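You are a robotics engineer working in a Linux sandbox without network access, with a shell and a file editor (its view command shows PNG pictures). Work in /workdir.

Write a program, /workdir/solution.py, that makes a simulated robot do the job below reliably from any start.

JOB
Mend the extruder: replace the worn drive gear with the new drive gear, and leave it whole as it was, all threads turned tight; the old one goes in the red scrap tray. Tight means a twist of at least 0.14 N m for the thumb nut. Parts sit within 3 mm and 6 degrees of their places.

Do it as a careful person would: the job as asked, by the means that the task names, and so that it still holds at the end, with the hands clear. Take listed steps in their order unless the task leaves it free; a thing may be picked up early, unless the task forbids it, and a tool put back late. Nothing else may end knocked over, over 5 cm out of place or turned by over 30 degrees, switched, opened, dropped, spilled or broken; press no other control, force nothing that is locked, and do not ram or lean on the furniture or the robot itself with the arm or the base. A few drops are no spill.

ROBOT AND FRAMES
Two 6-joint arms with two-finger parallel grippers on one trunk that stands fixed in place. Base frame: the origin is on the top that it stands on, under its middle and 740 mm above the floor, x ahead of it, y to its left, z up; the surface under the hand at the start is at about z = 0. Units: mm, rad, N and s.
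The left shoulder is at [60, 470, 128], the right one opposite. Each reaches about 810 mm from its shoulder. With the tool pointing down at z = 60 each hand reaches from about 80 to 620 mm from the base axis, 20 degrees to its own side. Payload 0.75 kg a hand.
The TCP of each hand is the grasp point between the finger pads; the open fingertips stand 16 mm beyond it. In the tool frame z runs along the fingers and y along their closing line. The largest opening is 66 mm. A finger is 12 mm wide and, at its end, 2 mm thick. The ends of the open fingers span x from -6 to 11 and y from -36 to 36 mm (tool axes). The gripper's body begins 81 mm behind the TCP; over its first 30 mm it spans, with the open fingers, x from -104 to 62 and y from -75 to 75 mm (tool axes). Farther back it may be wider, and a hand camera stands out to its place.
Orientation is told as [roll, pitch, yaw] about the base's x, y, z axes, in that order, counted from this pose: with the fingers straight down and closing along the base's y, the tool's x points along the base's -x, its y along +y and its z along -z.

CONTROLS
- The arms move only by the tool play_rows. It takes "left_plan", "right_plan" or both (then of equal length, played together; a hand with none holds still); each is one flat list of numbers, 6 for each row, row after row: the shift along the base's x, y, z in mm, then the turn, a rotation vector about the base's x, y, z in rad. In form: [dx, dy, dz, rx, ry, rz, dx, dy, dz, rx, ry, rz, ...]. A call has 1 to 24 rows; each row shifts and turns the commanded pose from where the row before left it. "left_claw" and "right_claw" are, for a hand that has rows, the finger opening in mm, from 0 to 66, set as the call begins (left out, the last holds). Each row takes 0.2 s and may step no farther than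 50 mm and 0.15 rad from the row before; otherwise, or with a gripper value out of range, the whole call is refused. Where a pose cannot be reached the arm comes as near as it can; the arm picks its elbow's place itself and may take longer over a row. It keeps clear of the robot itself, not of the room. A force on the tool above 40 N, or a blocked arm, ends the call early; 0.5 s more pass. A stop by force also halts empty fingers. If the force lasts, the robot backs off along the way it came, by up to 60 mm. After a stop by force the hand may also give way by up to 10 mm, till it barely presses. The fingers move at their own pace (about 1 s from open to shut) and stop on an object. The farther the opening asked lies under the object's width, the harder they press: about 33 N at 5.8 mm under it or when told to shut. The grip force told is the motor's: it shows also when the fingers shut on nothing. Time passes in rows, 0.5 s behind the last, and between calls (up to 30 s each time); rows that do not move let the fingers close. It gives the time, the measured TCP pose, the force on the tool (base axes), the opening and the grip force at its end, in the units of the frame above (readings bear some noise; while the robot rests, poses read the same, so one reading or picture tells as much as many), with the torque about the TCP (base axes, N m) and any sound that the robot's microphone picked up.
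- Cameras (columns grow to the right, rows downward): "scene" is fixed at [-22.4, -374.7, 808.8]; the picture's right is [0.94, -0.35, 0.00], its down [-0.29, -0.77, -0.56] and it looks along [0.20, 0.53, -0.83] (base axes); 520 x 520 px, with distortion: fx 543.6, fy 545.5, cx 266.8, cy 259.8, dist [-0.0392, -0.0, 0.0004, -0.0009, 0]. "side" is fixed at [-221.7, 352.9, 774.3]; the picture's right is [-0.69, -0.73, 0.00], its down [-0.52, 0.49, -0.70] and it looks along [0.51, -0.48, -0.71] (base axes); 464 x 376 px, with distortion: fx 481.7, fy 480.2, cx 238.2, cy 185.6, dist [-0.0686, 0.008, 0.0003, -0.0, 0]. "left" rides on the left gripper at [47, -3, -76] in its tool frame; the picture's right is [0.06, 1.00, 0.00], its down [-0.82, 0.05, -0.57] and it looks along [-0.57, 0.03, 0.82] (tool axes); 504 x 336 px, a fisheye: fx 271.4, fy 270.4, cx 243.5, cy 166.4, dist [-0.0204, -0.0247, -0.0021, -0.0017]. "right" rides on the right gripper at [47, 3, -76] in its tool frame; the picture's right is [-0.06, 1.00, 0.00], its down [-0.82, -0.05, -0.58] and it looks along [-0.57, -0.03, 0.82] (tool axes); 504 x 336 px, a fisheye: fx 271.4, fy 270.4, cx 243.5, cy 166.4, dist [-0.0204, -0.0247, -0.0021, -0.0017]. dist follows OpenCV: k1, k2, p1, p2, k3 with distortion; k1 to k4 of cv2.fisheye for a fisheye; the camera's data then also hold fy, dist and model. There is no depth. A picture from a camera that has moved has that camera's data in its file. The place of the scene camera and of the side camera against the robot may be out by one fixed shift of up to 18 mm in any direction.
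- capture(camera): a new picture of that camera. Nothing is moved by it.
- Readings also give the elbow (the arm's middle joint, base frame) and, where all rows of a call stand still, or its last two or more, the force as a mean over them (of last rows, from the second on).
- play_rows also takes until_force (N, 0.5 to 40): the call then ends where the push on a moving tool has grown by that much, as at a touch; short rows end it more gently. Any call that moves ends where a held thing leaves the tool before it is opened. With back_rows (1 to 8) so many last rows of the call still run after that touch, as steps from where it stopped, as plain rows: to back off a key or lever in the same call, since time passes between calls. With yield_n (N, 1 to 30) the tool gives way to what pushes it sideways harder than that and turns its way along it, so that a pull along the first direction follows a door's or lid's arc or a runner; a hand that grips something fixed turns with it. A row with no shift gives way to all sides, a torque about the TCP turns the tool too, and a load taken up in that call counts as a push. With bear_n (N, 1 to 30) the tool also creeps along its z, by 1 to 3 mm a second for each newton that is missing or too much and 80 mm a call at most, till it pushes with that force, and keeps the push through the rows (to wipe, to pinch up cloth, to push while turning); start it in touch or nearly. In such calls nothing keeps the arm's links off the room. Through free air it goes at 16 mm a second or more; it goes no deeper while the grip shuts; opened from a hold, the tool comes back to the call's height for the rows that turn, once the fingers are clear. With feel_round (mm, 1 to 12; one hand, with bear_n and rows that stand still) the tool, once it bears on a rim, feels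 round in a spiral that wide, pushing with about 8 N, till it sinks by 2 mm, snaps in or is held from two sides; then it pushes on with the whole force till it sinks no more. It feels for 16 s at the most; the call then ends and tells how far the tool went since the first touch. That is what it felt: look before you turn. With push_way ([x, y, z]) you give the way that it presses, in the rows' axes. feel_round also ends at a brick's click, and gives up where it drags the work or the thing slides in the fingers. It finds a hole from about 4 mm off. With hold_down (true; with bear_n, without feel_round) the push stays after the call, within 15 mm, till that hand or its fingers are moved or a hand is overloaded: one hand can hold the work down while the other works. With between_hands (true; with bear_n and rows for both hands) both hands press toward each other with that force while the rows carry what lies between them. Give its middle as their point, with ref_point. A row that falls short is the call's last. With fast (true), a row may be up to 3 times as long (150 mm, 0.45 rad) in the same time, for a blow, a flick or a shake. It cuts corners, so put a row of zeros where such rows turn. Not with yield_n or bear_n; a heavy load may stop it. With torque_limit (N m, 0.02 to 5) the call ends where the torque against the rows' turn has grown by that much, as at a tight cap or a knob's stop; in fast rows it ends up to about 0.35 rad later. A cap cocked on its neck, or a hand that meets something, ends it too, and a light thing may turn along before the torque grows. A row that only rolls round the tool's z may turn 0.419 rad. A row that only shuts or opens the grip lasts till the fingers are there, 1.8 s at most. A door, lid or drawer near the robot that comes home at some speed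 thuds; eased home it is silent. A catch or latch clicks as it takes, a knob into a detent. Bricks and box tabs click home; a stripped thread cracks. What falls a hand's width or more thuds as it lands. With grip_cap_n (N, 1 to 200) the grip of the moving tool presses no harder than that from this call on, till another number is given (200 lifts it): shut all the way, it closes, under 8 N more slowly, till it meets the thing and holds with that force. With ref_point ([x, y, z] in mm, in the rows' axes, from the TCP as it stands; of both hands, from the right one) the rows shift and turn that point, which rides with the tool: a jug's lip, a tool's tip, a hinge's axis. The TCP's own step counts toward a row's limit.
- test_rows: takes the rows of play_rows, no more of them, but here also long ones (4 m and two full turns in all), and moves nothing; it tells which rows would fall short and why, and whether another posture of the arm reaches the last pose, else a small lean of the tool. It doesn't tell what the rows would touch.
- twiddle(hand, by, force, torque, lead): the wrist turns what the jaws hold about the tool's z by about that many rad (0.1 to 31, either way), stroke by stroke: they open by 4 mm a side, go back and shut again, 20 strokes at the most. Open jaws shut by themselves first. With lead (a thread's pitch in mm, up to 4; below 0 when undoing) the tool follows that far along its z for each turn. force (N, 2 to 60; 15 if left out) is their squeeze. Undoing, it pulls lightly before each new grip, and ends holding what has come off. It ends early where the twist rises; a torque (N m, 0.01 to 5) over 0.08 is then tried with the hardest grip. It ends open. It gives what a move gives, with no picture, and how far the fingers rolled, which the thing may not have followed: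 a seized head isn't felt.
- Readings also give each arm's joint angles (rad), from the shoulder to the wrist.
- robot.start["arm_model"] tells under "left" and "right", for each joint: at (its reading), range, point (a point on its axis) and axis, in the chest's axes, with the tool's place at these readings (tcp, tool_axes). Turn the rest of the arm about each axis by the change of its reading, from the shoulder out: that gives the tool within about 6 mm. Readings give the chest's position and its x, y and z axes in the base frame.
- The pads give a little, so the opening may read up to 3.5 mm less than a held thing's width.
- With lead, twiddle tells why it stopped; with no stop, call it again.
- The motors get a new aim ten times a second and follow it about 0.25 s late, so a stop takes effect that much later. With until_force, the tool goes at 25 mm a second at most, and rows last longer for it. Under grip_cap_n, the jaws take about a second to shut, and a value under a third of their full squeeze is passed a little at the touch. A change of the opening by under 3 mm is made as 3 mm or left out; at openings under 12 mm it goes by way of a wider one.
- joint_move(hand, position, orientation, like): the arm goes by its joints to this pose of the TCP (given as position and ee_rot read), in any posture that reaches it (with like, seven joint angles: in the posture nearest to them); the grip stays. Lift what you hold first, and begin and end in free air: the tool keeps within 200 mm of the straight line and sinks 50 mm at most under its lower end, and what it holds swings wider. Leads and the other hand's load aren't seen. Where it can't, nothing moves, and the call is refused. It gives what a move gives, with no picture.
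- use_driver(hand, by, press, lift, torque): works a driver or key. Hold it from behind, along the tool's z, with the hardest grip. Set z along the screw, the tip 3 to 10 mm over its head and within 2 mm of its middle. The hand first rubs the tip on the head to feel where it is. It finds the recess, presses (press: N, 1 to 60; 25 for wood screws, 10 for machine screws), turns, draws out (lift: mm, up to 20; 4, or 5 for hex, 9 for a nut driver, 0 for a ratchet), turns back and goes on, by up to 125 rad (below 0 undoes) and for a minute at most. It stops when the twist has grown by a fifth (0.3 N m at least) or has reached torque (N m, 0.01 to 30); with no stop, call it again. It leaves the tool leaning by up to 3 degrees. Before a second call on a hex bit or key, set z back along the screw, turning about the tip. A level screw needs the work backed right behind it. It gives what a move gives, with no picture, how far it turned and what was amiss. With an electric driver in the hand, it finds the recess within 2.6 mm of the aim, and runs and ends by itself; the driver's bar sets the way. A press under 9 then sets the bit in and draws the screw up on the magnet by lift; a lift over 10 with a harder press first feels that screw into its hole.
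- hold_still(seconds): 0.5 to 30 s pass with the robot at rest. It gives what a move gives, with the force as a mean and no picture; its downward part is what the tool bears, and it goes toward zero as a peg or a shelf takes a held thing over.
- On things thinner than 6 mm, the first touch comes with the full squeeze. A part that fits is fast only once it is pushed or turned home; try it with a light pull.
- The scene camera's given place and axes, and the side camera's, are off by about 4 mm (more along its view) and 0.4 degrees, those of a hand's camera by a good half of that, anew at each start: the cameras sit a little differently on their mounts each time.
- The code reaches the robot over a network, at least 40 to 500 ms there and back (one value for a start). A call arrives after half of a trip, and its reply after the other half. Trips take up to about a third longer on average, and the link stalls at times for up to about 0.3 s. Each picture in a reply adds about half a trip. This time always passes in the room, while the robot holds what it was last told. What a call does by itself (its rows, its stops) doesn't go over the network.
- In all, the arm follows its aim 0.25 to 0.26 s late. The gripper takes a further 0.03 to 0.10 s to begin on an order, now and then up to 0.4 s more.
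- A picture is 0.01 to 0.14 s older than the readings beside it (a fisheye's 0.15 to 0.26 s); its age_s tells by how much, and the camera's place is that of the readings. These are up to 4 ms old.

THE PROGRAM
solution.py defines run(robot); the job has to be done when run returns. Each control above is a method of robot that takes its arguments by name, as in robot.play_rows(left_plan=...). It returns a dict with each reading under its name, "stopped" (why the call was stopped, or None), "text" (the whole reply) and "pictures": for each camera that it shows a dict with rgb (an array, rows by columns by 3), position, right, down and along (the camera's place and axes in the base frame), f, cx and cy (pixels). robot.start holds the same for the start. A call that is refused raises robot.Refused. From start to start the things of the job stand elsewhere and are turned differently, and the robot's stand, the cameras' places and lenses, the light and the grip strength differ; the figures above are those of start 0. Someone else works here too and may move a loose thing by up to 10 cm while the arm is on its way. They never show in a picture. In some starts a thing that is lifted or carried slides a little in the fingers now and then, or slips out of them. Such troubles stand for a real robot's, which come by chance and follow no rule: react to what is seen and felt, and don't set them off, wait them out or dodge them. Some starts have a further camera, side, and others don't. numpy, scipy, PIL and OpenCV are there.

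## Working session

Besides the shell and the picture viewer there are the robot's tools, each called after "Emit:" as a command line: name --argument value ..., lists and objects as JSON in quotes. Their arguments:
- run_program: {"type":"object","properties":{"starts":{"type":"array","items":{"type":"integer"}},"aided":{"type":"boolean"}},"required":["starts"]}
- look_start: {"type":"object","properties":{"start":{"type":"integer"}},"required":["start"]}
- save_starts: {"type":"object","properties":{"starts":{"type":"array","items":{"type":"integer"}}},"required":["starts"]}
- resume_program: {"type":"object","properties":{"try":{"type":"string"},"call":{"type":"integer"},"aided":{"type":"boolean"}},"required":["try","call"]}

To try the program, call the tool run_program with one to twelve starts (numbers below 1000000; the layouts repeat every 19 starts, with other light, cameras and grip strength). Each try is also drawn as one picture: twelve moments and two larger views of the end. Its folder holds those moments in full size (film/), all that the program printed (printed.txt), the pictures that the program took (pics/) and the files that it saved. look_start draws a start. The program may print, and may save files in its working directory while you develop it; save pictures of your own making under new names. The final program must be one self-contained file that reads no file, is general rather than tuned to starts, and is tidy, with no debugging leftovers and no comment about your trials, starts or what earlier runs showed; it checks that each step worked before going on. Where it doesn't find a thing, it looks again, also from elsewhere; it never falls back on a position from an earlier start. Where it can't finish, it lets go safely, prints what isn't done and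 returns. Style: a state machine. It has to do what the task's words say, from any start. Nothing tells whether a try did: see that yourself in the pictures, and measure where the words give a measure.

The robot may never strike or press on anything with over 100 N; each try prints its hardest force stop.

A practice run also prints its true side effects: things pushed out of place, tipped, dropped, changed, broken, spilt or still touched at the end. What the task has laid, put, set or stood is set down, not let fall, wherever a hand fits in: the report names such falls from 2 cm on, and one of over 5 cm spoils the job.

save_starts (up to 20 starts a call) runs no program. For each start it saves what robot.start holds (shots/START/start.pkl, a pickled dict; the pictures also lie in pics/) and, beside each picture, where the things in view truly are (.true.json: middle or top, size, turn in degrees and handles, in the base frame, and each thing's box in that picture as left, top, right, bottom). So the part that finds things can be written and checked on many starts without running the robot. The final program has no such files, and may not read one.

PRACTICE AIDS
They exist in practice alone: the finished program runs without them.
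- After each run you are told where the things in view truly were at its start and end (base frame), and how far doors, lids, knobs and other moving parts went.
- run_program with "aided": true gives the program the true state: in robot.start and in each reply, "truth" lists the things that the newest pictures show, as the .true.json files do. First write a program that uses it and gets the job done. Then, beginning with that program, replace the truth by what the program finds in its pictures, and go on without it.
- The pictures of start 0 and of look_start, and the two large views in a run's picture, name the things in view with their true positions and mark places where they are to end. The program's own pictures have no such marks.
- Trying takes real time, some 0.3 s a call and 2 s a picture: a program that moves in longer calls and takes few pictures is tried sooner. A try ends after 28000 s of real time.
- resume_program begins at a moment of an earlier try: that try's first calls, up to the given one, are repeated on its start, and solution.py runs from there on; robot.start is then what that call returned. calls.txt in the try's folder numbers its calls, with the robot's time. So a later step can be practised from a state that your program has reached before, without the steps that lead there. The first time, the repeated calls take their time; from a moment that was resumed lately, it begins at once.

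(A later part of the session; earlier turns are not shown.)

```bash
cd /workdir; cat src/p50_job.py | sed -n 420,803p
```

```text
        if fit.agreement < 0.7:
            slid = fit_shape(view, part.shape, expected, doubt((4, 0.5, 4), (0.5, 10, 0.5), axes), 14, covers, part.middle)
            fit = slid if slid.agreement > fit.agreement + 0.12 else fit
        if fit.agreement > 0.35:
            part.pose = hand.mount @ fit.seen

    def sight(self, hand, part=None):
        """Looks at the extruder to put the gauge right. The part, held or newly put on, is not relied on for it."""
        view, covers = hand.look(), hand.finger_covers()
        if part is not None and part.where == "held":
            self.check_hold(part, view)
            covers.append((part.shape, inverse(hand.mount) @ part.pose))
        elif part is not None:
            covers.append((part.shape, inverse(hand.camera()) @ self.seat_of(part)))
        shape = self.bench.assembly(part)
        if hand.sight_extruder(view, shape, covers) or hand.sight_extruder(view, shape, covers, 25):
            return view
        if part is not None and part.where == "lost":
            return view
        raise Trouble("the extruder cannot be made out")

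    def is_seated(self, part):
        """Measures how far a part on its post lies off its seat."""
        fits = []
        for _ in self.standpoints(self.worker):
            offset, agreement = self.fit_on_post(self.sight(self.worker, part), part, (0, 4, 8))
            seated = agreement > 0.2 and np.hypot(*offset[:2]) < 2.5 and offset[2] < 2.5
            fits.append((agreement + 0.15 * seated, seated, offset))
            if fits[-1][0] > 0.55:
                break
        _, seated, offset = max(fits, key=lambda fit: fit[0])
        part.offset = np.r_[np.clip(offset[:2], -1, 1) * part.square, 0 if seated else max(0, offset[2])]
        return seated

    def fit_on_post(self, view, part, rises):
        """The offset from its seat at which a view shows the part on its post, and how well that agrees."""
        camera, site = self.worker.camera(), self.gauge.site()
        covers = self.worker.finger_covers() + self.bench.covers(camera, part)
        play = 1.0 if part.square else 0.5
        prior = doubt((play, play, 1.5 if part.square else 3), (0.5, 0.5, 2), camera[:3, :3].T)
        fits = [fit_shape(view, part.shape, inverse(camera) @ site @ raised(part.seat, rise), prior, 0, covers, part.middle)
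                for rise in rises]
        fit = max(fits, key=lambda fit: fit.agreement + 0.1 * (fit is fits[0]))
        return (inverse(site) @ camera @ fit.seen)[:3, 3] - part.seat[:3, 3], fit.agreement * min(1.0, fit.count / 25)

    def find_again(self, hand, part, view):
        """Looks at a loose part. True if it lies about as thought; else its record is put right."""
        camera, covers, before = hand.camera(), hand.finger_covers(), part.pose
        found, agreement = fit_loose(view, camera, part, before, covers + self.bench.covers(camera), 16)
        if agreement < 0.75:
            other, better = self.bench.spot(view, camera, covers, part, part.heights(before).min() > PLATE_TOP - 5)
            if better > max(agreement + 0.1, 0.6):
                part.found_at(other)
                return np.linalg.norm(difference(part.pose, before) / (8, 8, 8, 0.3, 0.3, 0.3)) < 1
        if agreement < 0.45:
            part.lose()
            return False
        part.pose = found
        return True

    @staticmethod
    def check_side(part, signs):
        """Tells from near views of its face whether a part that was found lies the way round that it is thought to."""
        if part.in_doubt and signs:
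            looks_like_top = np.prod([max(likeness, 0.1) for _, likeness, _ in signs]) > 1
            taken_for_top, _, crosswise = signs[-1]
            if looks_like_top != taken_for_top:
                part.pose = part.flipped(part.pose)
                raise Trouble("the %s lies the other way up" % part.name)
            if looks_like_top and crosswise:
                part.pose = part.pose @ pose(rotation=yaw_turn(np.pi / 2))
                raise Trouble("the %s lies crosswise" % part.name)
            part.in_doubt = part.lacking(part.pose) > 0

    # -- ways of looking

    def viewpoint(self, hand):
        x, y = self.gauge.state[:2]
        return down((np.clip(x, 170, 260), y + hand.sign * 110, 200), hand.yaw)

    def calibrate(self, hand, reach=45):
        """Lets a hand whose errors are not yet known find the extruder, from afar and then from nearer."""
        self.travel(hand, self.viewpoint(hand))
        shape = self.bench.assembly()
        if not hand.sight_extruder(hand.look(), shape, hand.finger_covers(), reach, 0.55):
            return False
        self.travel(hand, pose((0, -hand.sign * 50, -30)) @ self.viewpoint(hand))
        return hand.sight_extruder(hand.look(), shape, hand.finger_covers(), 20, 0.55)

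    def confirm_site(self, hand):
        """Checks the guess at the extruder's place, and tells its front from its back."""
        if not self.calibrate(hand):
            return False
        view, shape, agreements = hand.look(), self.bench.assembly(), []
        for yaw in (0, np.pi):
            seen = inverse(hand.camera()) @ self.gauge.site() @ pose(rotation=yaw_turn(yaw))
            agreements.append(fit_shape(view, shape, seen, doubt(1, 0.5, np.eye(3)), 0, hand.finger_covers()).agreement)
        self.gauge.state[2] += np.pi * (agreements[1] > agreements[0] + 0.03)
        return True

    def sweep(self, hand, x):
        for y in (20, 125, 230, 335):
            target = down((x, hand.sign * y, 200), hand.yaw)
            if np.hypot(x, y) > 150 and hand.reaches(target):
                self.travel(hand, target)
                view = hand.look()
                self.bench.take_in(view, hand.camera())
                yield view

    @staticmethod
    def standpoints(hand):
        """Halts where the hand is, and then a little farther back to either side."""
        start = hand.tool()
        yield
        for step in ((25, 0, -20), (-25, 0, -20)):
            if hand.reaches(start @ pose(step)):
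                hand.move(start @ pose((0, 0, step[2])), start @ pose(step))
                yield

    def search_extruder(self, part):
        """Looks whether a lost part has gone on its post, or lies on top of the extruder or beside it."""
        hand, site = self.worker, self.gauge.site()
        for yaw in (0, 0.8, -0.8):
            self.travel(hand, down((*site[:2, 3], self.TRAVEL_HEIGHT), hand.yaw + yaw) @ pose((20, 0, 0)), 66)
            view = self.sight(hand, part)
            offset, on_post = self.fit_on_post(view, part, np.arange(0, part.post_tip - part.seat[2, 3] + 2, 3.5))
            found, agreement = max((self.bench.spot(view, hand.camera(), hand.finger_covers(), part, on_deck)
                                    for on_deck in (True, False)), key=lambda fit: fit[1])
            if on_post > max(0.55, agreement - 0.15):
                part.where, part.offset = "askew", offset
                return True
            if agreement > self.SURE:
                part.found_at(found)
                return True
        return False

    def search_views(self, near):
        hands = sorted(self.hands, key=lambda hand: hand is not self.busy)
        if near is not None:
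            hand = hands[0]
            for aside, yaw in ((0, 0), (70, 0), (0, 0.7), (0, -0.7)):
                target = down((np.clip(near[0], 165, 290), near[1] + hand.sign * aside, 170), hand.yaw + yaw)
                if hand.reaches(target):
                    self.travel(hand, target, 66)
                    yield hand, hand.look()
        for x in (210, 290, 150, 30):
            for hand in hands:
                self.travel(hand, hand.home, 66)
                for view in self.sweep(hand, x):
                    yield hand, view

    def look_past(self, hand, part):
        view = hand.look()
        self.check_hold(part, view)
        view.mask(place(inverse(hand.mount) @ part.pose, part.shape.edges(np.zeros(3))[:, :3]), 6)
        return view

    # -- choices of poses

    def nearer_hand(self):
        return min(self.hands, key=lambda hand: np.linalg.norm(hand.chain.shoulder[:2] - self.gauge.state[:2]))

    def seat_of(self, part):
        return self.gauge.site() @ pose(part.offset) @ part.seat

    def handy_seat(self, part, in_tool, any_way):
        """The part's seat, or that turned half round if the worker reaches it better so."""
        options = [part.seat, part.seat @ pose(rotation=yaw_turn(np.pi))]
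        tools = [self.gauge.site() @ seat @ inverse(in_tool) for seat in options]
        turned = [self.worker.awkwardness(tool) for tool in tools]
        return options[int(turned[0] > (turned[1] if any_way else 2.0))]

    def best_grasp(self, part, T):
        """The way to take a part at pose T with the most room and the fewest regrasps, or None.
        Room may be lacking only over the last millimetres, which the hand covers by feel."""
        gap, options = self.bench.gap_gauge(part), []
        leans = np.r_[np.array([0, -5, 5, -13, 13, -24, 24]) * DEG, LEANS]
        for T, lean in product((T, part.flipped(T)) if part.kind == "spacer" else (T,), leans):
            for yaw, span in part.grips(T):
                tool = part.grasp(T, leaning(yaw, lean))
                for play in (15, 7, 5):
                    opening = min(66.0, span + play)
                    room = gap(tool, opening)
                    if room > (2 if play > 7 else -1):
                        break
                if room < -6 or room < -1 and gap(tool @ pose((0, 0, -9)), opening) < 0:
                    continue
                approach = min(gap(tool @ pose((0, 0, -back)), opening) for back in (50, 100))
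                if approach < -1:
                    continue
                room = min(room, approach)
                lacking = part.lacking(T) and resting_lean(tool[:3, :3].T @ T[:3, :3])[1]
                cost = 4 * max(0, 8 - room) + 40 * (room < 0.5) + 200 * (room < -1) + 15 - play
                cost += 25 * abs(lean) + 2 * (lean > 0) + 70 * lacking + 10 * (span != part.width)
                cost += sum(20 * (tool[:3, 1] @ tried[:, 1]) ** 4 + 8 * (tool[:3, 2] @ tried[:, 2] > 0.99) for tried in part.tried)
                options += [Grasp(cost + 2 * hand.awkwardness(tool) + 9 * (not self.can_finish(hand, part)),
                                  hand, tool, span, opening, T, lacking, room) for hand in self.hands]
        for grasp in sorted(options, key=lambda option: option.cost):
            ends = [grasp.tool, grasp.tool @ pose((0, 0, -100))]
            if grasp.hand.reaches(*ends, *[self.aloft(end) for end in ends]):
                return grasp
        return None

    def hindrance(self, part):
        """A loose part that lies close to this one and can be moved away, or None."""
        gaps = {other: np.linalg.norm(other.centre() - part.centre()) - other.radius - part.radius
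                for other in self.bench.loose_parts(part) if other.where == "loose"}
        for other in sorted(gaps, key=gaps.get):
            way = self.best_grasp(other, other.pose) if gaps[other] < 20 else None
            if way is not None and way.room >= -1:
                return other
        return None

    def aloft(self, T):
        return raised(T, max(0.0, self.TRAVEL_HEIGHT - T[2, 3]))

    @staticmethod
    def off_trunk(hand, T):
        """A pose near T that is far enough from the trunk for the gripper to turn in it."""
        poses = [pose(np.r_[175 * unit(T[:2, 3] + (0, hand.sign * aside)), T[2, 3]], T[:3, :3]) for aside in (0, 40, 80)]
        return next((option for option in poses if hand.reaches(option)), T)

    def can_finish(self, hand, part):
        if part is not self.worn:
            return hand is self.worker
        nearer = self.bench.tray[:3, 3] + 12 * unit(hand.chain.shoulder - self.bench.tray[:3, 3])
        return hand.reaches(down((*nearer[:2], 145), hand.yaw))

    def parking_place(self, part):
        """The tool's pose that sets the held part on a free spot, within reach of the hand that is to go on with it."""
        hand = part.hand
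        taker = min(self.hands, key=lambda other: (part.kind == "worn" and self.bench.tray is not None
                                                   and not self.can_finish(other, part), other is not self.worker))
        (lean, lacking), room, gap = resting_lean(part.pose), self.bench.free_room(), self.bench.gap_gauge(part)
        lacking *= part.kind != "worn"
        wanted = np.array([200, hand.sign * 210 * (taker is hand)])
        spots = TopView.GRID[::6, ::6].reshape(-1, 2)
        spots = spots[(spots[:, 0] > 50) & (spots[:, 0] < 330) & (np.abs(spots[:, 1]) < 335)]
        spots = spots[np.argsort(np.linalg.norm((spots - wanted) * (1.5, 1), axis=1))]
        for spare, least_gap in ((26, 10), (16, 6), (8, 3), (4, 2)):
            for spot in spots[room[TopView.cells(spots)] > part.radius + spare][::3 if lacking else 1]:
                if spare > 4 and not taker.reaches(down((*spot, self.TRAVEL_HEIGHT), taker.yaw)):
                    continue
                for yaw in (0, 0.8, -0.8, 1.6, -1.6) if abs(lean) > 10 * DEG or lacking or spare < 10 else (0,):
                    target = self.standing(part, spot, leaning(hand.yaw + yaw, lean), 0.0)
                    if gap(target, part.opening) > least_gap and hand.reaches(target, raised(target, 125)):
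                        if not lacking or spare == 4 or self.can_right(part, target @ part.pose):
                            return target
        raise Trouble("there is no free spot for the " + part.name)

    def can_right(self, part, T):
        way = self.best_grasp(part, T)
        return way is not None and way.room >= -1 and way.lacking < part.lacking(T)

    @staticmethod
    def standing(part, spot, rotation, floor):
        """The tool's pose, turned as given, at which the held part touches the floor at the spot."""
        return part.resting(spot, rotation @ part.pose[:3, :3], floor) @ inverse(part.pose)

    def tray_place(self, hand):
        """The tool's pose that stands the worn gear in the tray, or None if this hand cannot."""
        tray, part = self.bench.tray, self.worn
        if tray is None:
            return None
        gap, lean = self.bench.gap_gauge(part), resting_lean(part.pose)[0]
        for spot in place(tray, [(0, 0, 0), (24, 0, 0), (-24, 0, 0), (0, 14, 0), (0, -14, 0)]):
            targets = [self.standing(part, spot, leaning(hand.yaw + yaw, lean), TRAY_FLOOR) for yaw in np.arange(-5, 6) * 0.35]
            for target in sorted(targets, key=lambda T: hand.awkwardness(T) - min(gap(T, part.opening), 14) / 3):
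                if gap(target, part.opening) > 5 and hand.reaches(target, raised(target, 120)):
                    return target
        return None

    def stroke_range(self, nut):
        """The widest span of the wrist's angle over a nut in which the gripper keeps clear of the trunk."""
        hand = self.worker
        middle = nut.grasp(self.seat_of(nut), leaning(hand.yaw, 0))
        own = hand.angles_for(middle)[5] * hand.chain.spin
        angles = np.linspace(-hand.ROLL_LIMIT, hand.ROLL_LIMIT, 56)
        clear = [TRUNK.distance(place(middle @ pose(rotation=yaw_turn(angle - own)), GRIPPER_BODY)) > 10 for angle in angles]
        labels, count = ndimage.label(clear)
        if count == 0:
            raise Trouble("there is no room to turn a thumb nut")
        span = angles[labels == 1 + np.bincount(labels)[1:].argmax()]
        return span[0], span[-1]

    # -- motions

    def travel(self, hand, target, opening=None):
        """Goes up, across and down to the target. The other hand makes way first."""
        if self.busy not in (None, hand):
            self.travel(self.busy, self.busy.home)
        self.busy = hand
        start = hand.tool()
        way = difference(target, start)
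        stops = []
        if np.hypot(*way[:2]) > 12 or np.linalg.norm(way[3:]) > 0.3:
            stops = [self.aloft(start), self.aloft(target)]
            if np.linalg.norm(way[3:]) > 0.3:
                stops[1:1] = [self.off_trunk(hand, T) for T in stops if np.hypot(*T[:2, 3]) < 160]
            stops = [T for T in stops if min(np.linalg.norm(difference(T, end)[:3]) for end in (start, target)) > 2]
        hand.move(*stops, target, pace=30, opening=opening)

    def grip_on(self, hand, part, T):
        """Closes the fingers on the part, which should be at pose T."""
        hand.grip(0)
        if hand.opening < part.span - 4.5:
            part.where, part.pose = "lost", T
        if not part.is_between(hand):
            raise Trouble("the fingers did not close on the " + part.name)

    def draw_off(self, T, tool):
        """Draws the part, which lay at pose T when the tool was at `tool`, up off its post."""
        hand, part = self.worker, self.part
        part.take(hand, hand.tool() @ inverse(tool) @ T)
        part.offset = np.zeros(3)
        if not hand.feel(raised(tool, part.post_tip + 6 - T[2, 3]), 6, 9):
            raise Trouble("the %s sticks" % part.name)
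        hand.move(raised(tool, self.TRAVEL_HEIGHT - tool[2, 3]), pace=8)
        self.check_hold(part)
        return self.choose

    def let_down(self, part, target, floor):
        """Lowers the held part until it stands on the floor, lets go, and backs off."""
        hand, spot = part.hand, place(target @ part.pose, part.middle)
        hand.move(raised(target, 14), pace=15)
        self.check_hold(part)
        target = self.standing(part, spot, target[:3, :3], floor)
        hand.move(raised(target, 5), pace=4, free=False)
        if hand.feel(raised(target, -9), 1.5, 1.8):
            raise Trouble("the %s finds no footing" % part.name)
        if hand.miss(target)[2] < -6:
            self.bench.bare_votes[TopView.round(spot, part.radius)] = 0
            raise Trouble("something is in the way of the " + part.name)
        hand.relax()
        T = hand.tool() @ part.pose
        hand.grip(part.opening)
        upward = max(np.r_[T[:3, :3].T, -T[:3, :3].T], key=lambda axis: axis[2])
        level = turn(np.cross(upward, UP)) @ T[:3, :3]
        part.where, part.pose = "loose", part.resting(place(T, part.middle), level, part.heights(T).min())
        hand.lift(35)

    def reach_for_nut(self, nut):
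        """Brings the open fingers over a nut on its stud; gives the span in which the wrist may turn."""
        hand = self.worker
        self.travel(hand, raised(nut.grasp(self.seat_of(nut), leaning(hand.yaw, 0)), 28), nut.opening)
        self.sight(hand)
        hand.move(raised(nut.grasp(self.seat_of(nut), leaning(hand.yaw, 0)), 10), pace=6)
        return self.stroke_range(nut)

    def grip_nut(self, nut, angle):
        """Turns the open fingers back to the wrist's angle, centres them on the stud and grips the nut."""
        hand = self.worker
        hand.roll(angle - hand.wrist(), torque_limit=0.35)
        if hand.stopped:
            raise Trouble("the open fingers have met something")
        self.wrist_frictions.append(abs(hand.twist()))
        self.sight(hand)
        rotation = hand.tool()[:3, :3]
        hand.settle(nut.grasp(self.seat_of(nut), turn(np.cross(rotation[:, 2], -UP)) @ rotation), 1.0, 1.5, 4)
        self.grip_on(hand, nut, self.seat_of(nut))

    def turn_nut(self, nut, angle, **options):
        hand, start = self.worker, self.worker.wrist()
        hand.roll(angle - start, **options)
        nut.offset[2] = np.clip(nut.offset[2] - self.PITCH * (hand.wrist() - start) / (2 * np.pi), 0, self.THREAD)

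    def tighten(self, limit, wanted):
        """Turns the gripped nut on in short steps; gives the highest twist that two steps running have met."""
        hand, last, best = self.worker, 0.0, 0.0
        for _ in range(15):
            if best > wanted or hand.wrist() > limit:
                break
            hand.roll(0.07)
            twist = hand.twist() - np.mean(self.wrist_frictions)
            last, best = twist, max(best, min(last, twist))
        return best

    def let_go_of_nut(self, nut):
        self.worker.grip(nut.opening)
        self.worker.lift(8)


def run(robot):
    Job(robot).run()
```

```bash
cd /workdir; cat src/p30_arm.py; cat dev/z_dev.py
```

```text
# ---------------------------------------------------------------- the arms

class Trouble(Exception):
    """A step did not work out."""


class Chain:
    """The kinematics of one arm."""

    JOINTS = [0, 1, 3, 4, 5, 6]

    def __init__(self, model, chest):
        self.zero = np.array(model["at"], float)[self.JOINTS]
        self.limits = np.array(model["range"], float)[self.JOINTS]
        self.points = place(chest, np.array(model["point"], float)[self.JOINTS])
        self.axes = unit(np.array(model["axis"], float)[self.JOINTS]) @ chest[:3, :3].T
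        self.tool = chest @ pose(model["tcp"], nearest_rotation(np.array(model["tool_axes"], float).T))
        self.shoulder = self.points[1]
        self.spin = np.sign(self.axes[5] @ self.tool[:3, 2])

    def forward(self, angles):
        """The tool's pose and its Jacobian."""
        T, axes, points = np.eye(4), [], []
        turns = turn(self.axes * (angles - self.zero)[:, None])
        for axis, point, rotation in zip(self.axes, self.points, turns):
            axes.append(T[:3, :3] @ axis)
            points.append(place(T, point))
            T = T @ pose(point - rotation @ point, rotation)
        T = T @ self.tool
        return T, np.c_[np.cross(axes, T[:3, 3] - np.array(points)), axes].T

    def solve(self, T, angles):
        """The joint angles for a pose, found from those given; None if it is out of reach."""
        angles = np.array(angles, float)
        for _ in range(60):
            now, jacobian = self.forward(angles)
            step = np.linalg.lstsq(jacobian, difference(T, now), rcond=None)[0]
            angles += step * min(1.0, 0.3 / max(np.abs(step[:5]).max(), 1e-9))
            angles[:5] = np.clip(angles[:5], self.limits[:5, 0] + 0.02, self.limits[:5, 1] - 0.02)
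            if np.abs(step).max() < 1e-6:
                angles[5] = wrap(angles[5])
                return angles
        return None


class Gauge:
    """A Kalman filter for the extruder's place (x, y, yaw) and for each arm's errors:
    six joint offsets, the play in each joint, and a shift."""

    SLOTS = {"left": np.arange(3, 18), "right": np.arange(18, 33)}
    OFFSETS = np.array([1.2, 0.9, 1.2, 2.5, 2.2, 3.0]) * DEG
    PLAY = np.array([3.0, 2.0, 2.0, 3.0, 3.0, 8.0]) * 1e-3

    def __init__(self):
        self.state = np.zeros(33)
        self.spread = np.diag(np.r_[15, 15, 8 * DEG, np.tile(np.r_[self.OFFSETS, self.PLAY, 1.5, 1.5, 1.5], 2)] ** 2)

    def site(self, state=None):
        x, y, yaw = (self.state if state is None else state)[:3]
        return pose((x, y, 0), yaw_turn(yaw))

    def errors(self, side, state=None):
        own = (self.state if state is None else state)[self.SLOTS[side]]
        return own[:6] + own[6:12], own[12:]

    def joints_moved(self, side, change):
        slots = self.SLOTS[side][6:12]
        kept = np.ones(33)
        kept[slots] = np.exp(-np.abs(change) / 0.02)
        self.state *= kept
        self.spread *= np.outer(kept, kept)
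        self.spread[slots, slots] += (1 - kept[slots] ** 2) * self.PLAY ** 2

    def loosen(self, side):
        slots = self.SLOTS[side][12:]
        self.spread[slots, slots] += 0.25 ** 2

    def update(self, slopes, before, after, change):
        """Takes in a measurement that has shifted a predicted quantity and narrowed its covariance."""
        gain = self.spread @ slopes.T @ np.linalg.inv(before)
        self.state += gain @ change
        self.spread -= gain @ (before - after) @ gain.T


class Hand:
    """One arm with its gripper and camera. Poses are true ones: the readings, put right by the gauge."""

    ROLL_LIMIT = 2.75
    POSTURES = np.array([(-3.0, 3.0), (-1.8, 1.2), (0.45, 2.9), (-1.7, 1.7), (0.5, 2.15), (-ROLL_LIMIT, ROLL_LIMIT)])
    SAG = np.array([0, 17, 13, 0, 0, 0]) * 1e-3 / 400
    FRICTION = np.array([5, 0.5, 0, 0.5, 0.7, 4]) * 1e-3
    LOAD_FRICTION = np.array([0, 10, 11, 0, 0, 0]) * 1e-3 / 400

    def __init__(self, robot, side, gauge):
        self.robot, self.side, self.gauge = robot, side, gauge
        self.sign = 1 if side == "left" else -1
        self.yaw = -self.sign * np.pi / 2
        self.home = down((230, self.sign * 330, 230), self.yaw)
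        start = robot.start
        chest = pose(start["chest position"], nearest_rotation(np.array(start["chest axes"], float).T))
        self.chain = Chain(start["arm_model"][side], chest)
        self.angles = np.array(start[side + "_joint angles"], float)[Chain.JOINTS]
        self.note(start)
        self.bias, self.stickiness = np.zeros((2, 6))
        self.unreached, self.fell_short = [], False
        self.restart_from_reading()
        self.told_mount = inverse(self.read_pose) @ View(start["pictures"][side]).told
        self.mount, self.mount_agreement = self.told_mount, 0.0
        slopes = np.zeros((3, 33))
        slopes[:, Gauge.SLOTS[side][:6]] = self.chain.forward(self.angles)[1][:3]
        before = slopes @ gauge.spread @ slopes.T
        gauge.update(slopes, before, np.linalg.inv(np.linalg.inv(before) + np.eye(3) / 25), np.zeros(3))

    # -- readings

    def note(self, reply):
        side = self.side
        rotation = Rotation.from_euler("xyz", reply[side + "_ee_rot"]).as_matrix() @ TOOL_DOWN
        self.read_pose = pose(reply[side + "_position"], rotation)
        self.joint_reading = [float(a) for a in reply[side + "_joint angles"]]
        self.opening, self.squeeze = reply[side + "_opening"], reply[side + "_finger_force"]
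        self.force, self.moment = np.array(reply[side + "_contact_force"]), np.array(reply[side + "_moment"])
        self.stopped, self.text = reply["stopped"], reply["text"]
        self.take_angles(self.read_pose, np.array(self.joint_reading)[Chain.JOINTS])

    def take_angles(self, read_pose, near):
        angles = self.chain.solve(read_pose, near)
        angles = near if angles is None else angles
        self.gauge.joints_moved(self.side, angles - self.angles)
        self.angles = angles

    def tool(self, state=None):
        offsets, shift = self.gauge.errors(self.side, state)
        return pose(shift) @ self.chain.forward(self.angles + offsets)[0]

    def wrist(self):
        """The last joint's angle, counted about the tool's z."""
        return self.angles[5] * self.chain.spin

    def twist(self):
        """The torque against a forward roll, the wrist's own friction included."""
        return -self.moment @ self.read_pose[:3, 2]

    def angles_for(self, T):
        offsets, shift = self.gauge.errors(self.side)
        angles = self.chain.solve(pose(-shift) @ T, self.angles)
        if angles is None:
            raise Trouble("a pose is out of the %s arm's reach" % self.side)
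        angles -= offsets
        angles[5] = wrap(angles[5])
        return angles

    def reaches(self, *poses):
        """Whether the arm takes these poses clear of its own foot, of its joints' ends and of a straight wrist,
        and has not failed at them before."""
        misses = [difference(T, failed) for T in poses for failed in self.unreached]
        if any(np.linalg.norm(miss[:3]) < 45 and np.linalg.norm(miss[3:]) < 0.2 for miss in misses):
            return False
        if min(ARM_FOOT.distance(place(T, GRIPPER_BODY) - self.chain.shoulder) for T in poses) < 0:
            return False
        try:
            postures = np.array([self.angles_for(T) for T in poses])
        except Trouble:
            return False
        return np.all((postures > self.POSTURES[:, 0]) & (postures < self.POSTURES[:, 1]))

    # -- motion

    def play(self, commands, opening=None, **options):
        """Sends the commanded poses as rows."""
        self.fell_short = False
        for first in range(0, len(commands), 24):
            rows = []
            for command in commands[first:first + 24]:
                rows += [float(v) for v in difference(command, self.command)]
                self.command = command
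            arguments = dict(options, **{self.side + "_plan": rows})
            if opening is not None:
                arguments[self.side + "_claw"] = float(opening)
            self.note(self.robot.play_rows(**arguments))
            self.fell_short |= "out of reach" in self.text
            if self.stopped:
                self.restart_from_reading()
                return

    def restart_from_reading(self):
        """After a stop the robot holds the tool about where it has got to."""
        self.aim = self.angles + self.lead(self.angles, 0)
        self.command, self.in_step = self.chain.forward(self.aim)[0], False

    def get_in_step(self):
        """Pins the robot's command, which rows only change, to a known pose. For free air only."""
        if not self.in_step:
            euler = Rotation.from_matrix(self.command[:3, :3] @ TOOL_DOWN).as_euler("xyz")
            self.note(self.robot.joint_move(hand=self.side, position=[float(v) for v in self.command[:3, 3]],
                                            orientation=[float(v) for v in euler], like=self.joint_reading))
            self.in_step = True

    def lead(self, angles, way):
        """How far each joint's aim has to lie ahead of it, against weight and friction."""
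        lever = self.chain.forward(angles)[1][2]
        friction = np.maximum(self.FRICTION + self.LOAD_FRICTION * np.abs(lever) + self.stickiness, 0)
        return self.SAG * lever + self.bias + way * friction

    def stretch(self, first, last, pace):
        """Commanded poses along a straight, eased line between two sets of joint angles."""
        roll = (last[5] - first[5]) * self.chain.spin
        start = self.chain.forward(first)[0]
        way = difference(self.chain.forward(np.r_[last[:5], first[5]])[0], start)
        rows = max(np.linalg.norm(way[:3]) / pace, (np.linalg.norm(way[3:]) + abs(roll)) / 0.14, 0.1)
        count = int(np.ceil(1.57 * rows))
        shares = (1 - np.cos(np.pi * np.arange(1, count + 1) / count)) / 2
        return [moved(start, way * s) @ pose(rotation=yaw_turn(roll * s)) for s in shares]

    def move(self, *targets, pace=40, free=True, opening=None):
        """Goes through the targets in straight lines. A free move is one that is to touch nothing;
        what it misses by is learnt from."""
        commands, angles, aim = [], self.angles, self.aim
        for target in targets:
            goal = self.angles_for(target)
            way = np.sign(goal - angles) * (np.abs(goal - angles) > 1e-3)
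            taut = angles + self.lead(angles, 0.8 * way)
            if np.any((taut - aim) * way > 6e-3) and np.abs(goal - angles).max() > 0.01:
                commands += self.stretch(aim, taut, 40)
                aim = taut
            commands += self.stretch(aim, goal + self.lead(goal, way), pace)
            angles, aim = goal, goal + self.lead(goal, way)
        self.aim = aim
        self.play(commands, opening)
        if self.stopped:
            raise Trouble("the %s arm was stopped: %s" % (self.side, self.stopped))
        if np.linalg.norm(self.miss(targets[-1]) / (22, 22, 22, 0.15, 0.15, 0.15)) > 1:
            self.unreached.append(targets[-1])
            if self.fell_short:
                self.restart_from_reading()
            raise Trouble("the %s arm did not get where it was sent" % self.side)
        if free:
            miss = np.clip(angles - self.angles, -0.012, 0.012)
            self.bias += np.array([0.6, 0.6, 0.6, 0.8, 0.8, 0.7]) * miss
            self.stickiness += np.array([0.1, 0.12, 0.12, 0.02, 0.02, 0.05]) * miss * way

    def awkwardness(self, T):
        """How far, in rad, a pose is turned from the hand's usual yaw."""
        return abs(wrap(np.arctan2(-T[0, 1], T[1, 1]) - self.yaw))

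    def miss(self, target):
        return difference(target, self.tool())

    def settle(self, target, across=0.7, along=1.2, tries=5):
        """Repeats small moves until the readings agree with the target."""
        for _ in range(tries):
            miss = self.miss(target)
            if np.hypot(*miss[:2]) < across and abs(miss[2]) < along and np.linalg.norm(miss[3:]) < 0.8 * DEG:
                return
            self.move(target, pace=4)
            if np.linalg.norm(self.miss(target)[:3]) > 9:
                raise Trouble("something holds the %s arm back" % self.side)

    def feel(self, target, step, slack, line=UP):
        """Goes to the target along the line in short steps; False as soon as something holds the tool back.
        Friction alone leaves it behind too, so it takes `slack` millimetres together with a force, or more without."""
        length = self.miss(target)[:3] @ line
        ahead = np.sign(length) * line
        for rest in np.linspace(length, 0, int(np.ceil(abs(length) / step)) + 1)[1:]:
            stage = pose(-rest * line) @ target
            self.move(stage, pace=4, free=False)
            if self.miss(stage)[:3] @ ahead > slack + 3 * (self.force @ ahead > -4):
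                return False
        return True

    def seek_hole(self):
        """Bears down lightly and feels round until what the fingers hold sinks."""
        below = self.chain.forward(self.angles_for(raised(self.tool(), -10)))[0]
        way = unit(below[:3, 3] - self.read_pose[:3, 3])
        self.play([self.command] * 2, bear_n=4, feel_round=3, push_way=[float(v) for v in way])
        if not self.stopped:
            self.play([pose(way * depth) @ self.command for depth in (2, 4, 6)], until_force=1)
        self.restart_from_reading()

    def relax(self):
        """Takes the push off whatever the tool touches."""
        first, self.aim = self.aim, self.angles + self.lead(self.angles, 0)
        self.play(self.stretch(first, self.aim, 20))

    def lift(self, height):
        target = raised(self.tool(), height)
        self.move(target, pace=6, free=False)
        if self.fell_short:
            self.restart_from_reading()
            self.move(target, pace=6, free=False)

    def roll(self, angle, pace=0.4, **options):
        """Turns the last joint alone."""
        count, start = max(1, int(np.ceil(abs(angle) / pace))), self.command
        self.aim = self.aim + np.r_[np.zeros(5), angle * self.chain.spin]
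        self.play([start @ pose(rotation=yaw_turn(angle * (i + 1) / count)) for i in range(count)], **options)

    def grip(self, opening):
        self.play([self.command], opening)

    # -- sight

    def look(self):
        """Takes a picture, after a pause because pictures are older than the readings beside them."""
        self.note(self.robot.hold_still(seconds=0.5))
        view = View(self.robot.capture(camera=self.side)["pictures"][self.side])
        self.take_angles(view.told @ inverse(self.told_mount), self.angles)
        for side in (1, -1):
            for corners in (BLADE, KNUCKLE):
                view.mask(place(inverse(self.mount), finger_points(filled(corners), side, self.opening)), 4)
        return view

    def camera(self, state=None):
        return self.tool(state) @ self.mount

    def finger_covers(self):
        return [(Hull(finger_points(corners, side, self.opening)), inverse(self.mount))
                for side in (1, -1) for corners in (BLADE, KNUCKLE)]

    def find_mount(self):
        """Measures where the camera sits against the fingers; gives how well the best view so far agrees."""
        view, outline, told = self.look(), FingerOutline(self.opening), inverse(self.told_mount)
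        for shift in product((0, -4, 4, -8, 8), (0, -3, 3, -6, 6), (0, -4, 4, -8, 8)):
            fit = refine(view, outline, pose(shift) @ told, told, doubt(2.5, 0.25, np.eye(3)),
                         (12, 8, 5, 3, 2, 2), self.told_mount[:3, 3])
            if fit.agreement > self.mount_agreement + 0.01:
                self.mount, self.mount_agreement = inverse(fit.seen), fit.agreement
        return self.mount_agreement

    def sight_extruder(self, view, shape, covers, reach=8, needed=0.45):
        """Fits the extruder in a view from this hand and, if it agrees, corrects the gauge."""
        gauge, pivot = self.gauge, pose((0, 0, 50))
        gauge.loosen(self.side)

        def seen(state):
            return inverse(self.camera(state)) @ gauge.site(state) @ pivot

        expected, slopes = seen(gauge.state), np.zeros((6, 33))
        for i in np.r_[0:3, Gauge.SLOTS[self.side]]:
            slopes[:, i] = difference(seen(gauge.state + 1e-5 * np.eye(33)[i]), expected) / 1e-5
        before = slopes @ gauge.spread @ slopes.T + np.linalg.inv(doubt(0.15, 0.08, np.eye(3)))
        fit = fit_shape(view, shape, expected @ inverse(pivot), np.linalg.inv(before), reach, covers, pivot[:3, 3])
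        if fit.agreement > needed:
            after = np.linalg.inv(np.linalg.inv(before) + 0.3 * fit.information)
            gauge.update(slopes, before, after, difference(fit.seen @ pivot, expected))
        return fit.agreement if fit.agreement > needed else 0.0


# ---------------------------------------------------------------- development hooks (not in the final file)
import pickle, time, inspect, os, re
np.set_printoptions(suppress=True, linewidth=220, precision=2)
_LOG = open('log.txt', 'w') if os.environ.get('NOLOG') is None else open('/dev/null', 'w')
_N = {'call': 0, 'pic': 0, 'fit': 0, 't': 0}
_STOP = [1700]
class Halt(BaseException): pass
def say(*a): print('[%d %.0f]' % (_N['call'], _N['t']), *a, file=_LOG, flush=True)
def six(d): return np.r_[d[:3], d[3:] / DEG]
class Spy:
    def __init__(s, r): s.r = r; s.start = r.start; s.Refused = r.Refused; s.truth = None
    def __getattr__(s, n):
        f = getattr(s.r, n)
        def g(**k):
            rep = f(**k); _N['call'] += 1; _N['t'] = rep.get('t', _N['t'])
            if n == 'hold_still': pass
            if n == 'capture':
                _N['pic'] += 1; s.truth = rep.get('truth')
                for p in rep['pictures'].values(): p['id'] = _N['call']; p['truth'] = s.truth
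            if rep.get('stopped'): say('STOPPED', rep['stopped'])
            for line in rep.get('text', '').split('\n'):
                if any(w in line for w in ('sound', 'heard', 'click', 'thud', 'crack', 'short', 'slid')): say('TEXT', line[:200])
            return rep
        return g
_vi = View.__init__
def _vinit(s, p):
    _vi(s, p); s.picture = p; s.saved = False
View.__init__ = _vinit
def keep(view):
    if not view.saved:
        p = dict(view.picture); p['rgb'] = cv2.imencode('.png', np.asarray(p['rgb'], np.uint8))[1]
        pickle.dump(p, open('v%04d.pkl' % p.get('id', 0), 'wb')); view.saved = True
_fs = fit_shape
def fit_shape(view, shape, expected, prior, reach=0, covers=(), pivot=(0, 0, 0)):
    fit = _fs(view, shape, expected, prior, reach, covers, pivot)
    if _N.get('quiet'): return fit
    keep(view); _N['fit'] += 1
    name = ([k for k, v in SHAPES.items() if v is shape] + ['frame' if len(shape.boxes) > 6 else 'other'])[0]
    sh = lambda s: ('S', s.boxes, s.rods, s.marks, s.spacing) if isinstance(s, Shape) else ('H', s.planes)
    pickle.dump((view.picture.get('id', 0), name, sh(shape), expected, prior, reach, [(sh(c), w) for c, w in covers], pivot, fit.seen, fit.agreement), open('fits.pkl', 'ab'))
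    say('  fit', _N['fit'], name, 'ag %.2f n %d' % (fit.agreement, fit.count), 'moved', six(difference(fit.seen @ pose(pivot), expected @ pose(pivot))).round(1))
    return fit
_mv = Hand.move
def _move(s, *t, **k):
    _mv(s, *t, **k); say('  move', s.side[0], inspect.stack()[1].function, t[-1][:3, 3].round(1), 'miss', six(s.miss(t[-1])).round(1), 'F', s.force, 'op', s.opening)
Hand.move = _move
_gr = Hand.grip
def _grip(s, o):
    _gr(s, o); say('  grip', o, '->', s.opening, s.squeeze, 'F', s.force)
Hand.grip = _grip
_ro = Hand.roll
def _roll(s, a, *b, **k):
    q = s.wrist(); _ro(s, a, *b, **k); say('  roll %.2f got %.2f' % (a, s.wrist() - q), k, 'at', s.tool()[:3, 3].round(1), 'F', s.force, 'M', s.moment, 'op', s.opening)
Hand.roll = _roll
import zlib, copy, io
class _P(pickle.Pickler):
    def persistent_id(s, o):
        if isinstance(o, type) and o.__name__ in ('Job', 'Hand', 'Gauge', 'Chain', 'Part', 'Bench', 'Shape'): return o.__name__
        if isinstance(o, Spy): return 'robot'
        for k, v in SHAPES.items():
            if o is v: return 'shape ' + k
def dump(job, name):
    b = job.bench; v = b.bare_votes, b.votes
    try:
        b.bare_votes, b.votes = [x.astype(np.float16) for x in v]
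        f = io.BytesIO(); _P(f, 2).dump(job)
        open('job_%04d_%s.z' % (_N['call'], name), 'wb').write(zlib.compress(f.getvalue()))
    except Exception as e: say('dump failed', e)
    b.bare_votes, b.votes = v
def undump(data, robot):
    class _U(pickle.Unpickler):
        def persistent_load(s, n): return robot if n == 'robot' else SHAPES[n[6:]] if n.startswith('shape ') else globals()[n]
    job = _U(io.BytesIO(zlib.decompress(data))).load()
    b = job.bench; b.bare_votes, b.votes = b.bare_votes.astype(float), b.votes.astype(float)
    for h in job.hands: h.__dict__.setdefault('unreached', [])
    b.__dict__.setdefault('tray_vagueness', 300)
    if 'fixtures' not in b.__dict__: b.fixtures = np.zeros(b.votes.shape, bool); nf = 1
    else: nf = 0
    n = TopView.GRID.shape[0] - b.votes.shape[0]
    b.bare_votes, b.votes, b.fixtures = [np.pad(x, ((n, 0), (0, 0)), 'edge') for x in (b.bare_votes, b.votes, b.fixtures)]
    if nf: b.note_fixtures()
    for p in b.parts: p.lopsided = p.kind in ('nut', 'worn')
    for p in b.parts: p.shape = SHAPES[p.kind]; p.__dict__.setdefault('tried', []); p.__dict__.setdefault('span', p.width); p.__dict__.pop('opening', 0); p.colour = Part.KINDS[p.kind][0]; p.__dict__.setdefault('in_doubt', p.kind == 'gear')
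    return job
def _state(name):
    f = getattr(Job, name)
    def g(s, *a):
        p = s.part
        if _N['call'] > _STOP[0]: print('CAP'); raise Halt()
        say('STATE', name, p and (p.name, p.where))
        if name not in ('recover', 'finish', 'give_up', 'prepare', 'locate', 'survey'): dump(s, name)
        try: return f(s, *a)
        except Exception as e:
            say('TROUBLE', name, type(e).__name__, e); print('T@%d %s: %s' % (_N['call'], name, re.sub('the .* arm was stopped: (stopped in row)?', '', str(e))[:60])); raise
    g.__name__ = name; setattr(Job, name, g)
for _n in 'prepare locate survey search search_tray unscrew lift_off pick_up leave_in_tray set_down scrap fit screw_on check_seat check_scrapped inspect recover finish give_up'.split():
    if hasattr(Job, _n): _state(_n)
_ch = Job.check_hold
def _check(s, p, *a):
    _ch(s, p, *a); say('  hold', p.name, p.centre().round(1), 'lean %.1f' % (upright_lean(p.pose) / DEG))
Job.check_hold = _check
_is = Job.is_seated
def _seated(s, p):
    r = _is(s, p); say('  seated', p.name, r, p.offset); return r
Job.is_seated = _seated
_sh = Hand.seek_hole
def _seek(s):
    a = s.tool()[:3, 3]; _sh(s); say('  seek went', s.tool()[:3, 3] - a, 'F', s.force)
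Hand.seek_hole = _seek
_fl = fit_loose
def fit_loose(view, camera, part, T, covers, reach, **k):
    _N['quiet'] = reach < 16
    r = _fl(view, camera, part, T, covers, reach, **k); _N['quiet'] = False; return r
_sp = Bench.spot
def _spot(s, view, camera, covers, part, *a):
    r = _sp(s, view, camera, covers, part, *a); keep(view)
    say('  spot', part.name, a, 'view', view.picture.get('id'), None if r[0] is None else (place(r[0], part.middle).round(1), r[0][:3, 2].round(2)), '%.2f' % r[1]); return r
Bench.spot = _spot
_nt = Bench.note_tray
def _notetray(s, view, camera, *a):
    r = _nt(s, view, camera, *a)
    if a: keep(view); pickle.dump(camera, open('cam%04d.pkl' % view.picture.get('id', 0), 'wb')); say('  tray', r, s.tray is not None and s.tray[:2, 3])
    return r
Bench.note_tray = _notetray
_cs = Job.check_side
def _side(part, signs):
    say('  side', part.name, part.in_doubt, [(bool(a), round(float(b), 2), bool(c)) for a, b, c in signs]); _cs(part, signs)
Job.check_side = staticmethod(_side)
_gi = Job.grip_on
def _gripon(s, hand, part, T):
    if s.robot.truth and not part.is_on_post():
        t = min(s.robot.truth, key=lambda t: np.linalg.norm(np.array(t.get('centre', (1e3, 0, 0))) - place(T, part.middle)))
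        say('  TRUE', t['name'], t['centre'], t.get('tilt'), 'thought', place(T, part.middle).round(1), round(np.degrees(np.arccos(np.clip(T[2, 2], -1, 1)))))
    _gi(s, hand, part, T)
Job.grip_on = _gripon
_fi = Job.finish
def _finish(s):
    _fi(s)
    T = {}
    for n in ('scene', 'side', 'left', 'right'):
        if n in s.robot.start['pictures']:
            for t in s.robot.capture(camera=n).get('truth') or []: T[t['name'], tuple(t.get('centre', ()))] = t
    bad = [(t['name'], t['tilt']) for t in T.values() if t.get('tilt', 0) > 3 and any(w in t['name'] for w in ('new', 'sink', 'fan', 'nut'))]
    if bad: print('TILTED', bad)
_finish.__name__ = 'finish'; Job.finish = _finish
_run = run
def run(robot):
    try:
        if 'RESUMES' in globals(): globals()['RESUME'] = RESUMES[min(RESUMES, key=lambda t: abs(t - robot.start['t']))]
        if 'RESUME' in globals():
            import base64
            _N['call'] = RESUME[0]; job = undump(base64.b64decode(RESUME[2]), Spy(robot)); job.prepare = getattr(job, RESUME[1])
            _STOP[0] = RESUME[3]; job.run()
        else: _run(Spy(robot))
    except Halt: pass
    except Exception:
        import traceback; t = traceback.format_exc(); say(t); print('CRASH', ' | '.join(l.strip() for l in t.strip().split('\n')[-5:] if '~~' not in l and '^^' not in l)[-330:])
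```

```bash
cd /workdir; awk 'length>120 {print FILENAME":"FNR": "$0}' src/*.py; cat dev/ed.py; python3 -m pyflakes solution.py 2>&1 | head
```

```text
src/p10_view.py:378:     agreement = np.average(ramp(trust, 0.1, 0.5) * (np.abs(offset) < 1.0), weights=outline.weights) if count >= 8 else 0.0
src/p10_view.py:398:         size = np.linalg.norm(view.sample(view.smooth, at + normals[i]) - view.sample(view.smooth, at - normals[i]), axis=2)
src/p20_things.py:62:     return np.vstack([corners] + [corners[i] + share * (corners[j] - corners[i]) for share in (0.12, 0.3, 0.5, 0.7, 0.88)])
src/p40_bench.py:54:         """The yaws of the tool at which the fingers can close on the part at pose T, each with the span between them."""
src/p40_bench.py:92:             centre += T[:3, 2] * (1, 1, 0) * (abs(T[:3, 2] @ rotation[:, 1]) < 0.7) * min(3.0, self.hold + 1 - self.middle[2])
src/p40_bench.py:207:     """Points of the allowed cells at which a picture shows something like the part, on the bench with open ground round it."""
src/p40_bench.py:233:         boxes = shape.boxes + [(material, x - r, x + r, y - r, y + r, low, high) for material, x, y, r, low, high in shape.rods]
src/p40_bench.py:251:         known = self.over_tray(TopView.GRID, 20) | TopView.round(self.gauge.state[:2], 80) | TopView.round(np.zeros(2), 90)
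src/p40_bench.py:288:         return max([PLATE_TOP] + [part.seat[2, 3] + part.height for part in self.parts if part.square and part.is_on_post()])
src/p40_bench.py:331:         """Seeks a loose part in a picture, on the bench or on top of the extruder; gives its pose and how well that agrees."""
src/p40_bench.py:338:             allowed = (x < 520) & ((x > 0) | (np.abs(y) > 200)) & (self.backdrop() < 20) & (TopView.mean(self.fixtures, 24) < 0.8)
src/p40_bench.py:339:         taken = [(other.centre(), other.radius + 3) for other in self.loose_parts(part)] + [(point, 12) for point in part.not_at]
src/p50_job.py:397:         return [("take off", part) for part in self.stack[::-1] if part.seat[2, 3] > level and part.where != "loose"] + items
src/p50_job.py:421:             slid = fit_shape(view, part.shape, expected, doubt((4, 0.5, 4), (0.5, 10, 0.5), axes), 14, covers, part.middle)
src/p50_job.py:460:         fits = [fit_shape(view, part.shape, inverse(camera) @ site @ raised(part.seat, rise), prior, 0, covers, part.middle)
src/p50_job.py:614:                 cost += sum(20 * (tool[:3, 1] @ tried[:, 1]) ** 4 + 8 * (tool[:3, 2] @ tried[:, 2] > 0.99) for tried in part.tried)
src/p50_job.py:639:         poses = [pose(np.r_[175 * unit(T[:2, 3] + (0, hand.sign * aside)), T[2, 3]], T[:3, :3]) for aside in (0, 40, 80)]
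src/p50_job.py:686:             targets = [self.standing(part, spot, leaning(hand.yaw + yaw, lean), TRAY_FLOOR) for yaw in np.arange(-5, 6) * 0.35]
src/p50_job.py:698:         clear = [TRUNK.distance(place(middle @ pose(rotation=yaw_turn(angle - own)), GRIPPER_BODY)) > 10 for angle in angles]
def rep(f,a,b,n=1):
    f='/workdir/'+f if '/' in f else [p for p in __import__('glob').glob('/workdir/src/'+f+'*')][0]
    s=open(f).read(); assert s.count(a)==n,(f,s.count(a),a[:60]); open(f,'w').write(s.replace(a,b))
def between(f,a,z,b):
    f='/workdir/'+f if '/' in f else [p for p in __import__('glob').glob('/workdir/src/'+f+'*')][0]
    s=open(f).read(); assert s.count(a)==1,(f,s.count(a),a[:60]); i=s.index(a); j=s.index(z,i+1) if z else len(s); open(f,'w').write(s[:i]+b+s[j:])
python3.13: No module named pyflakes
```

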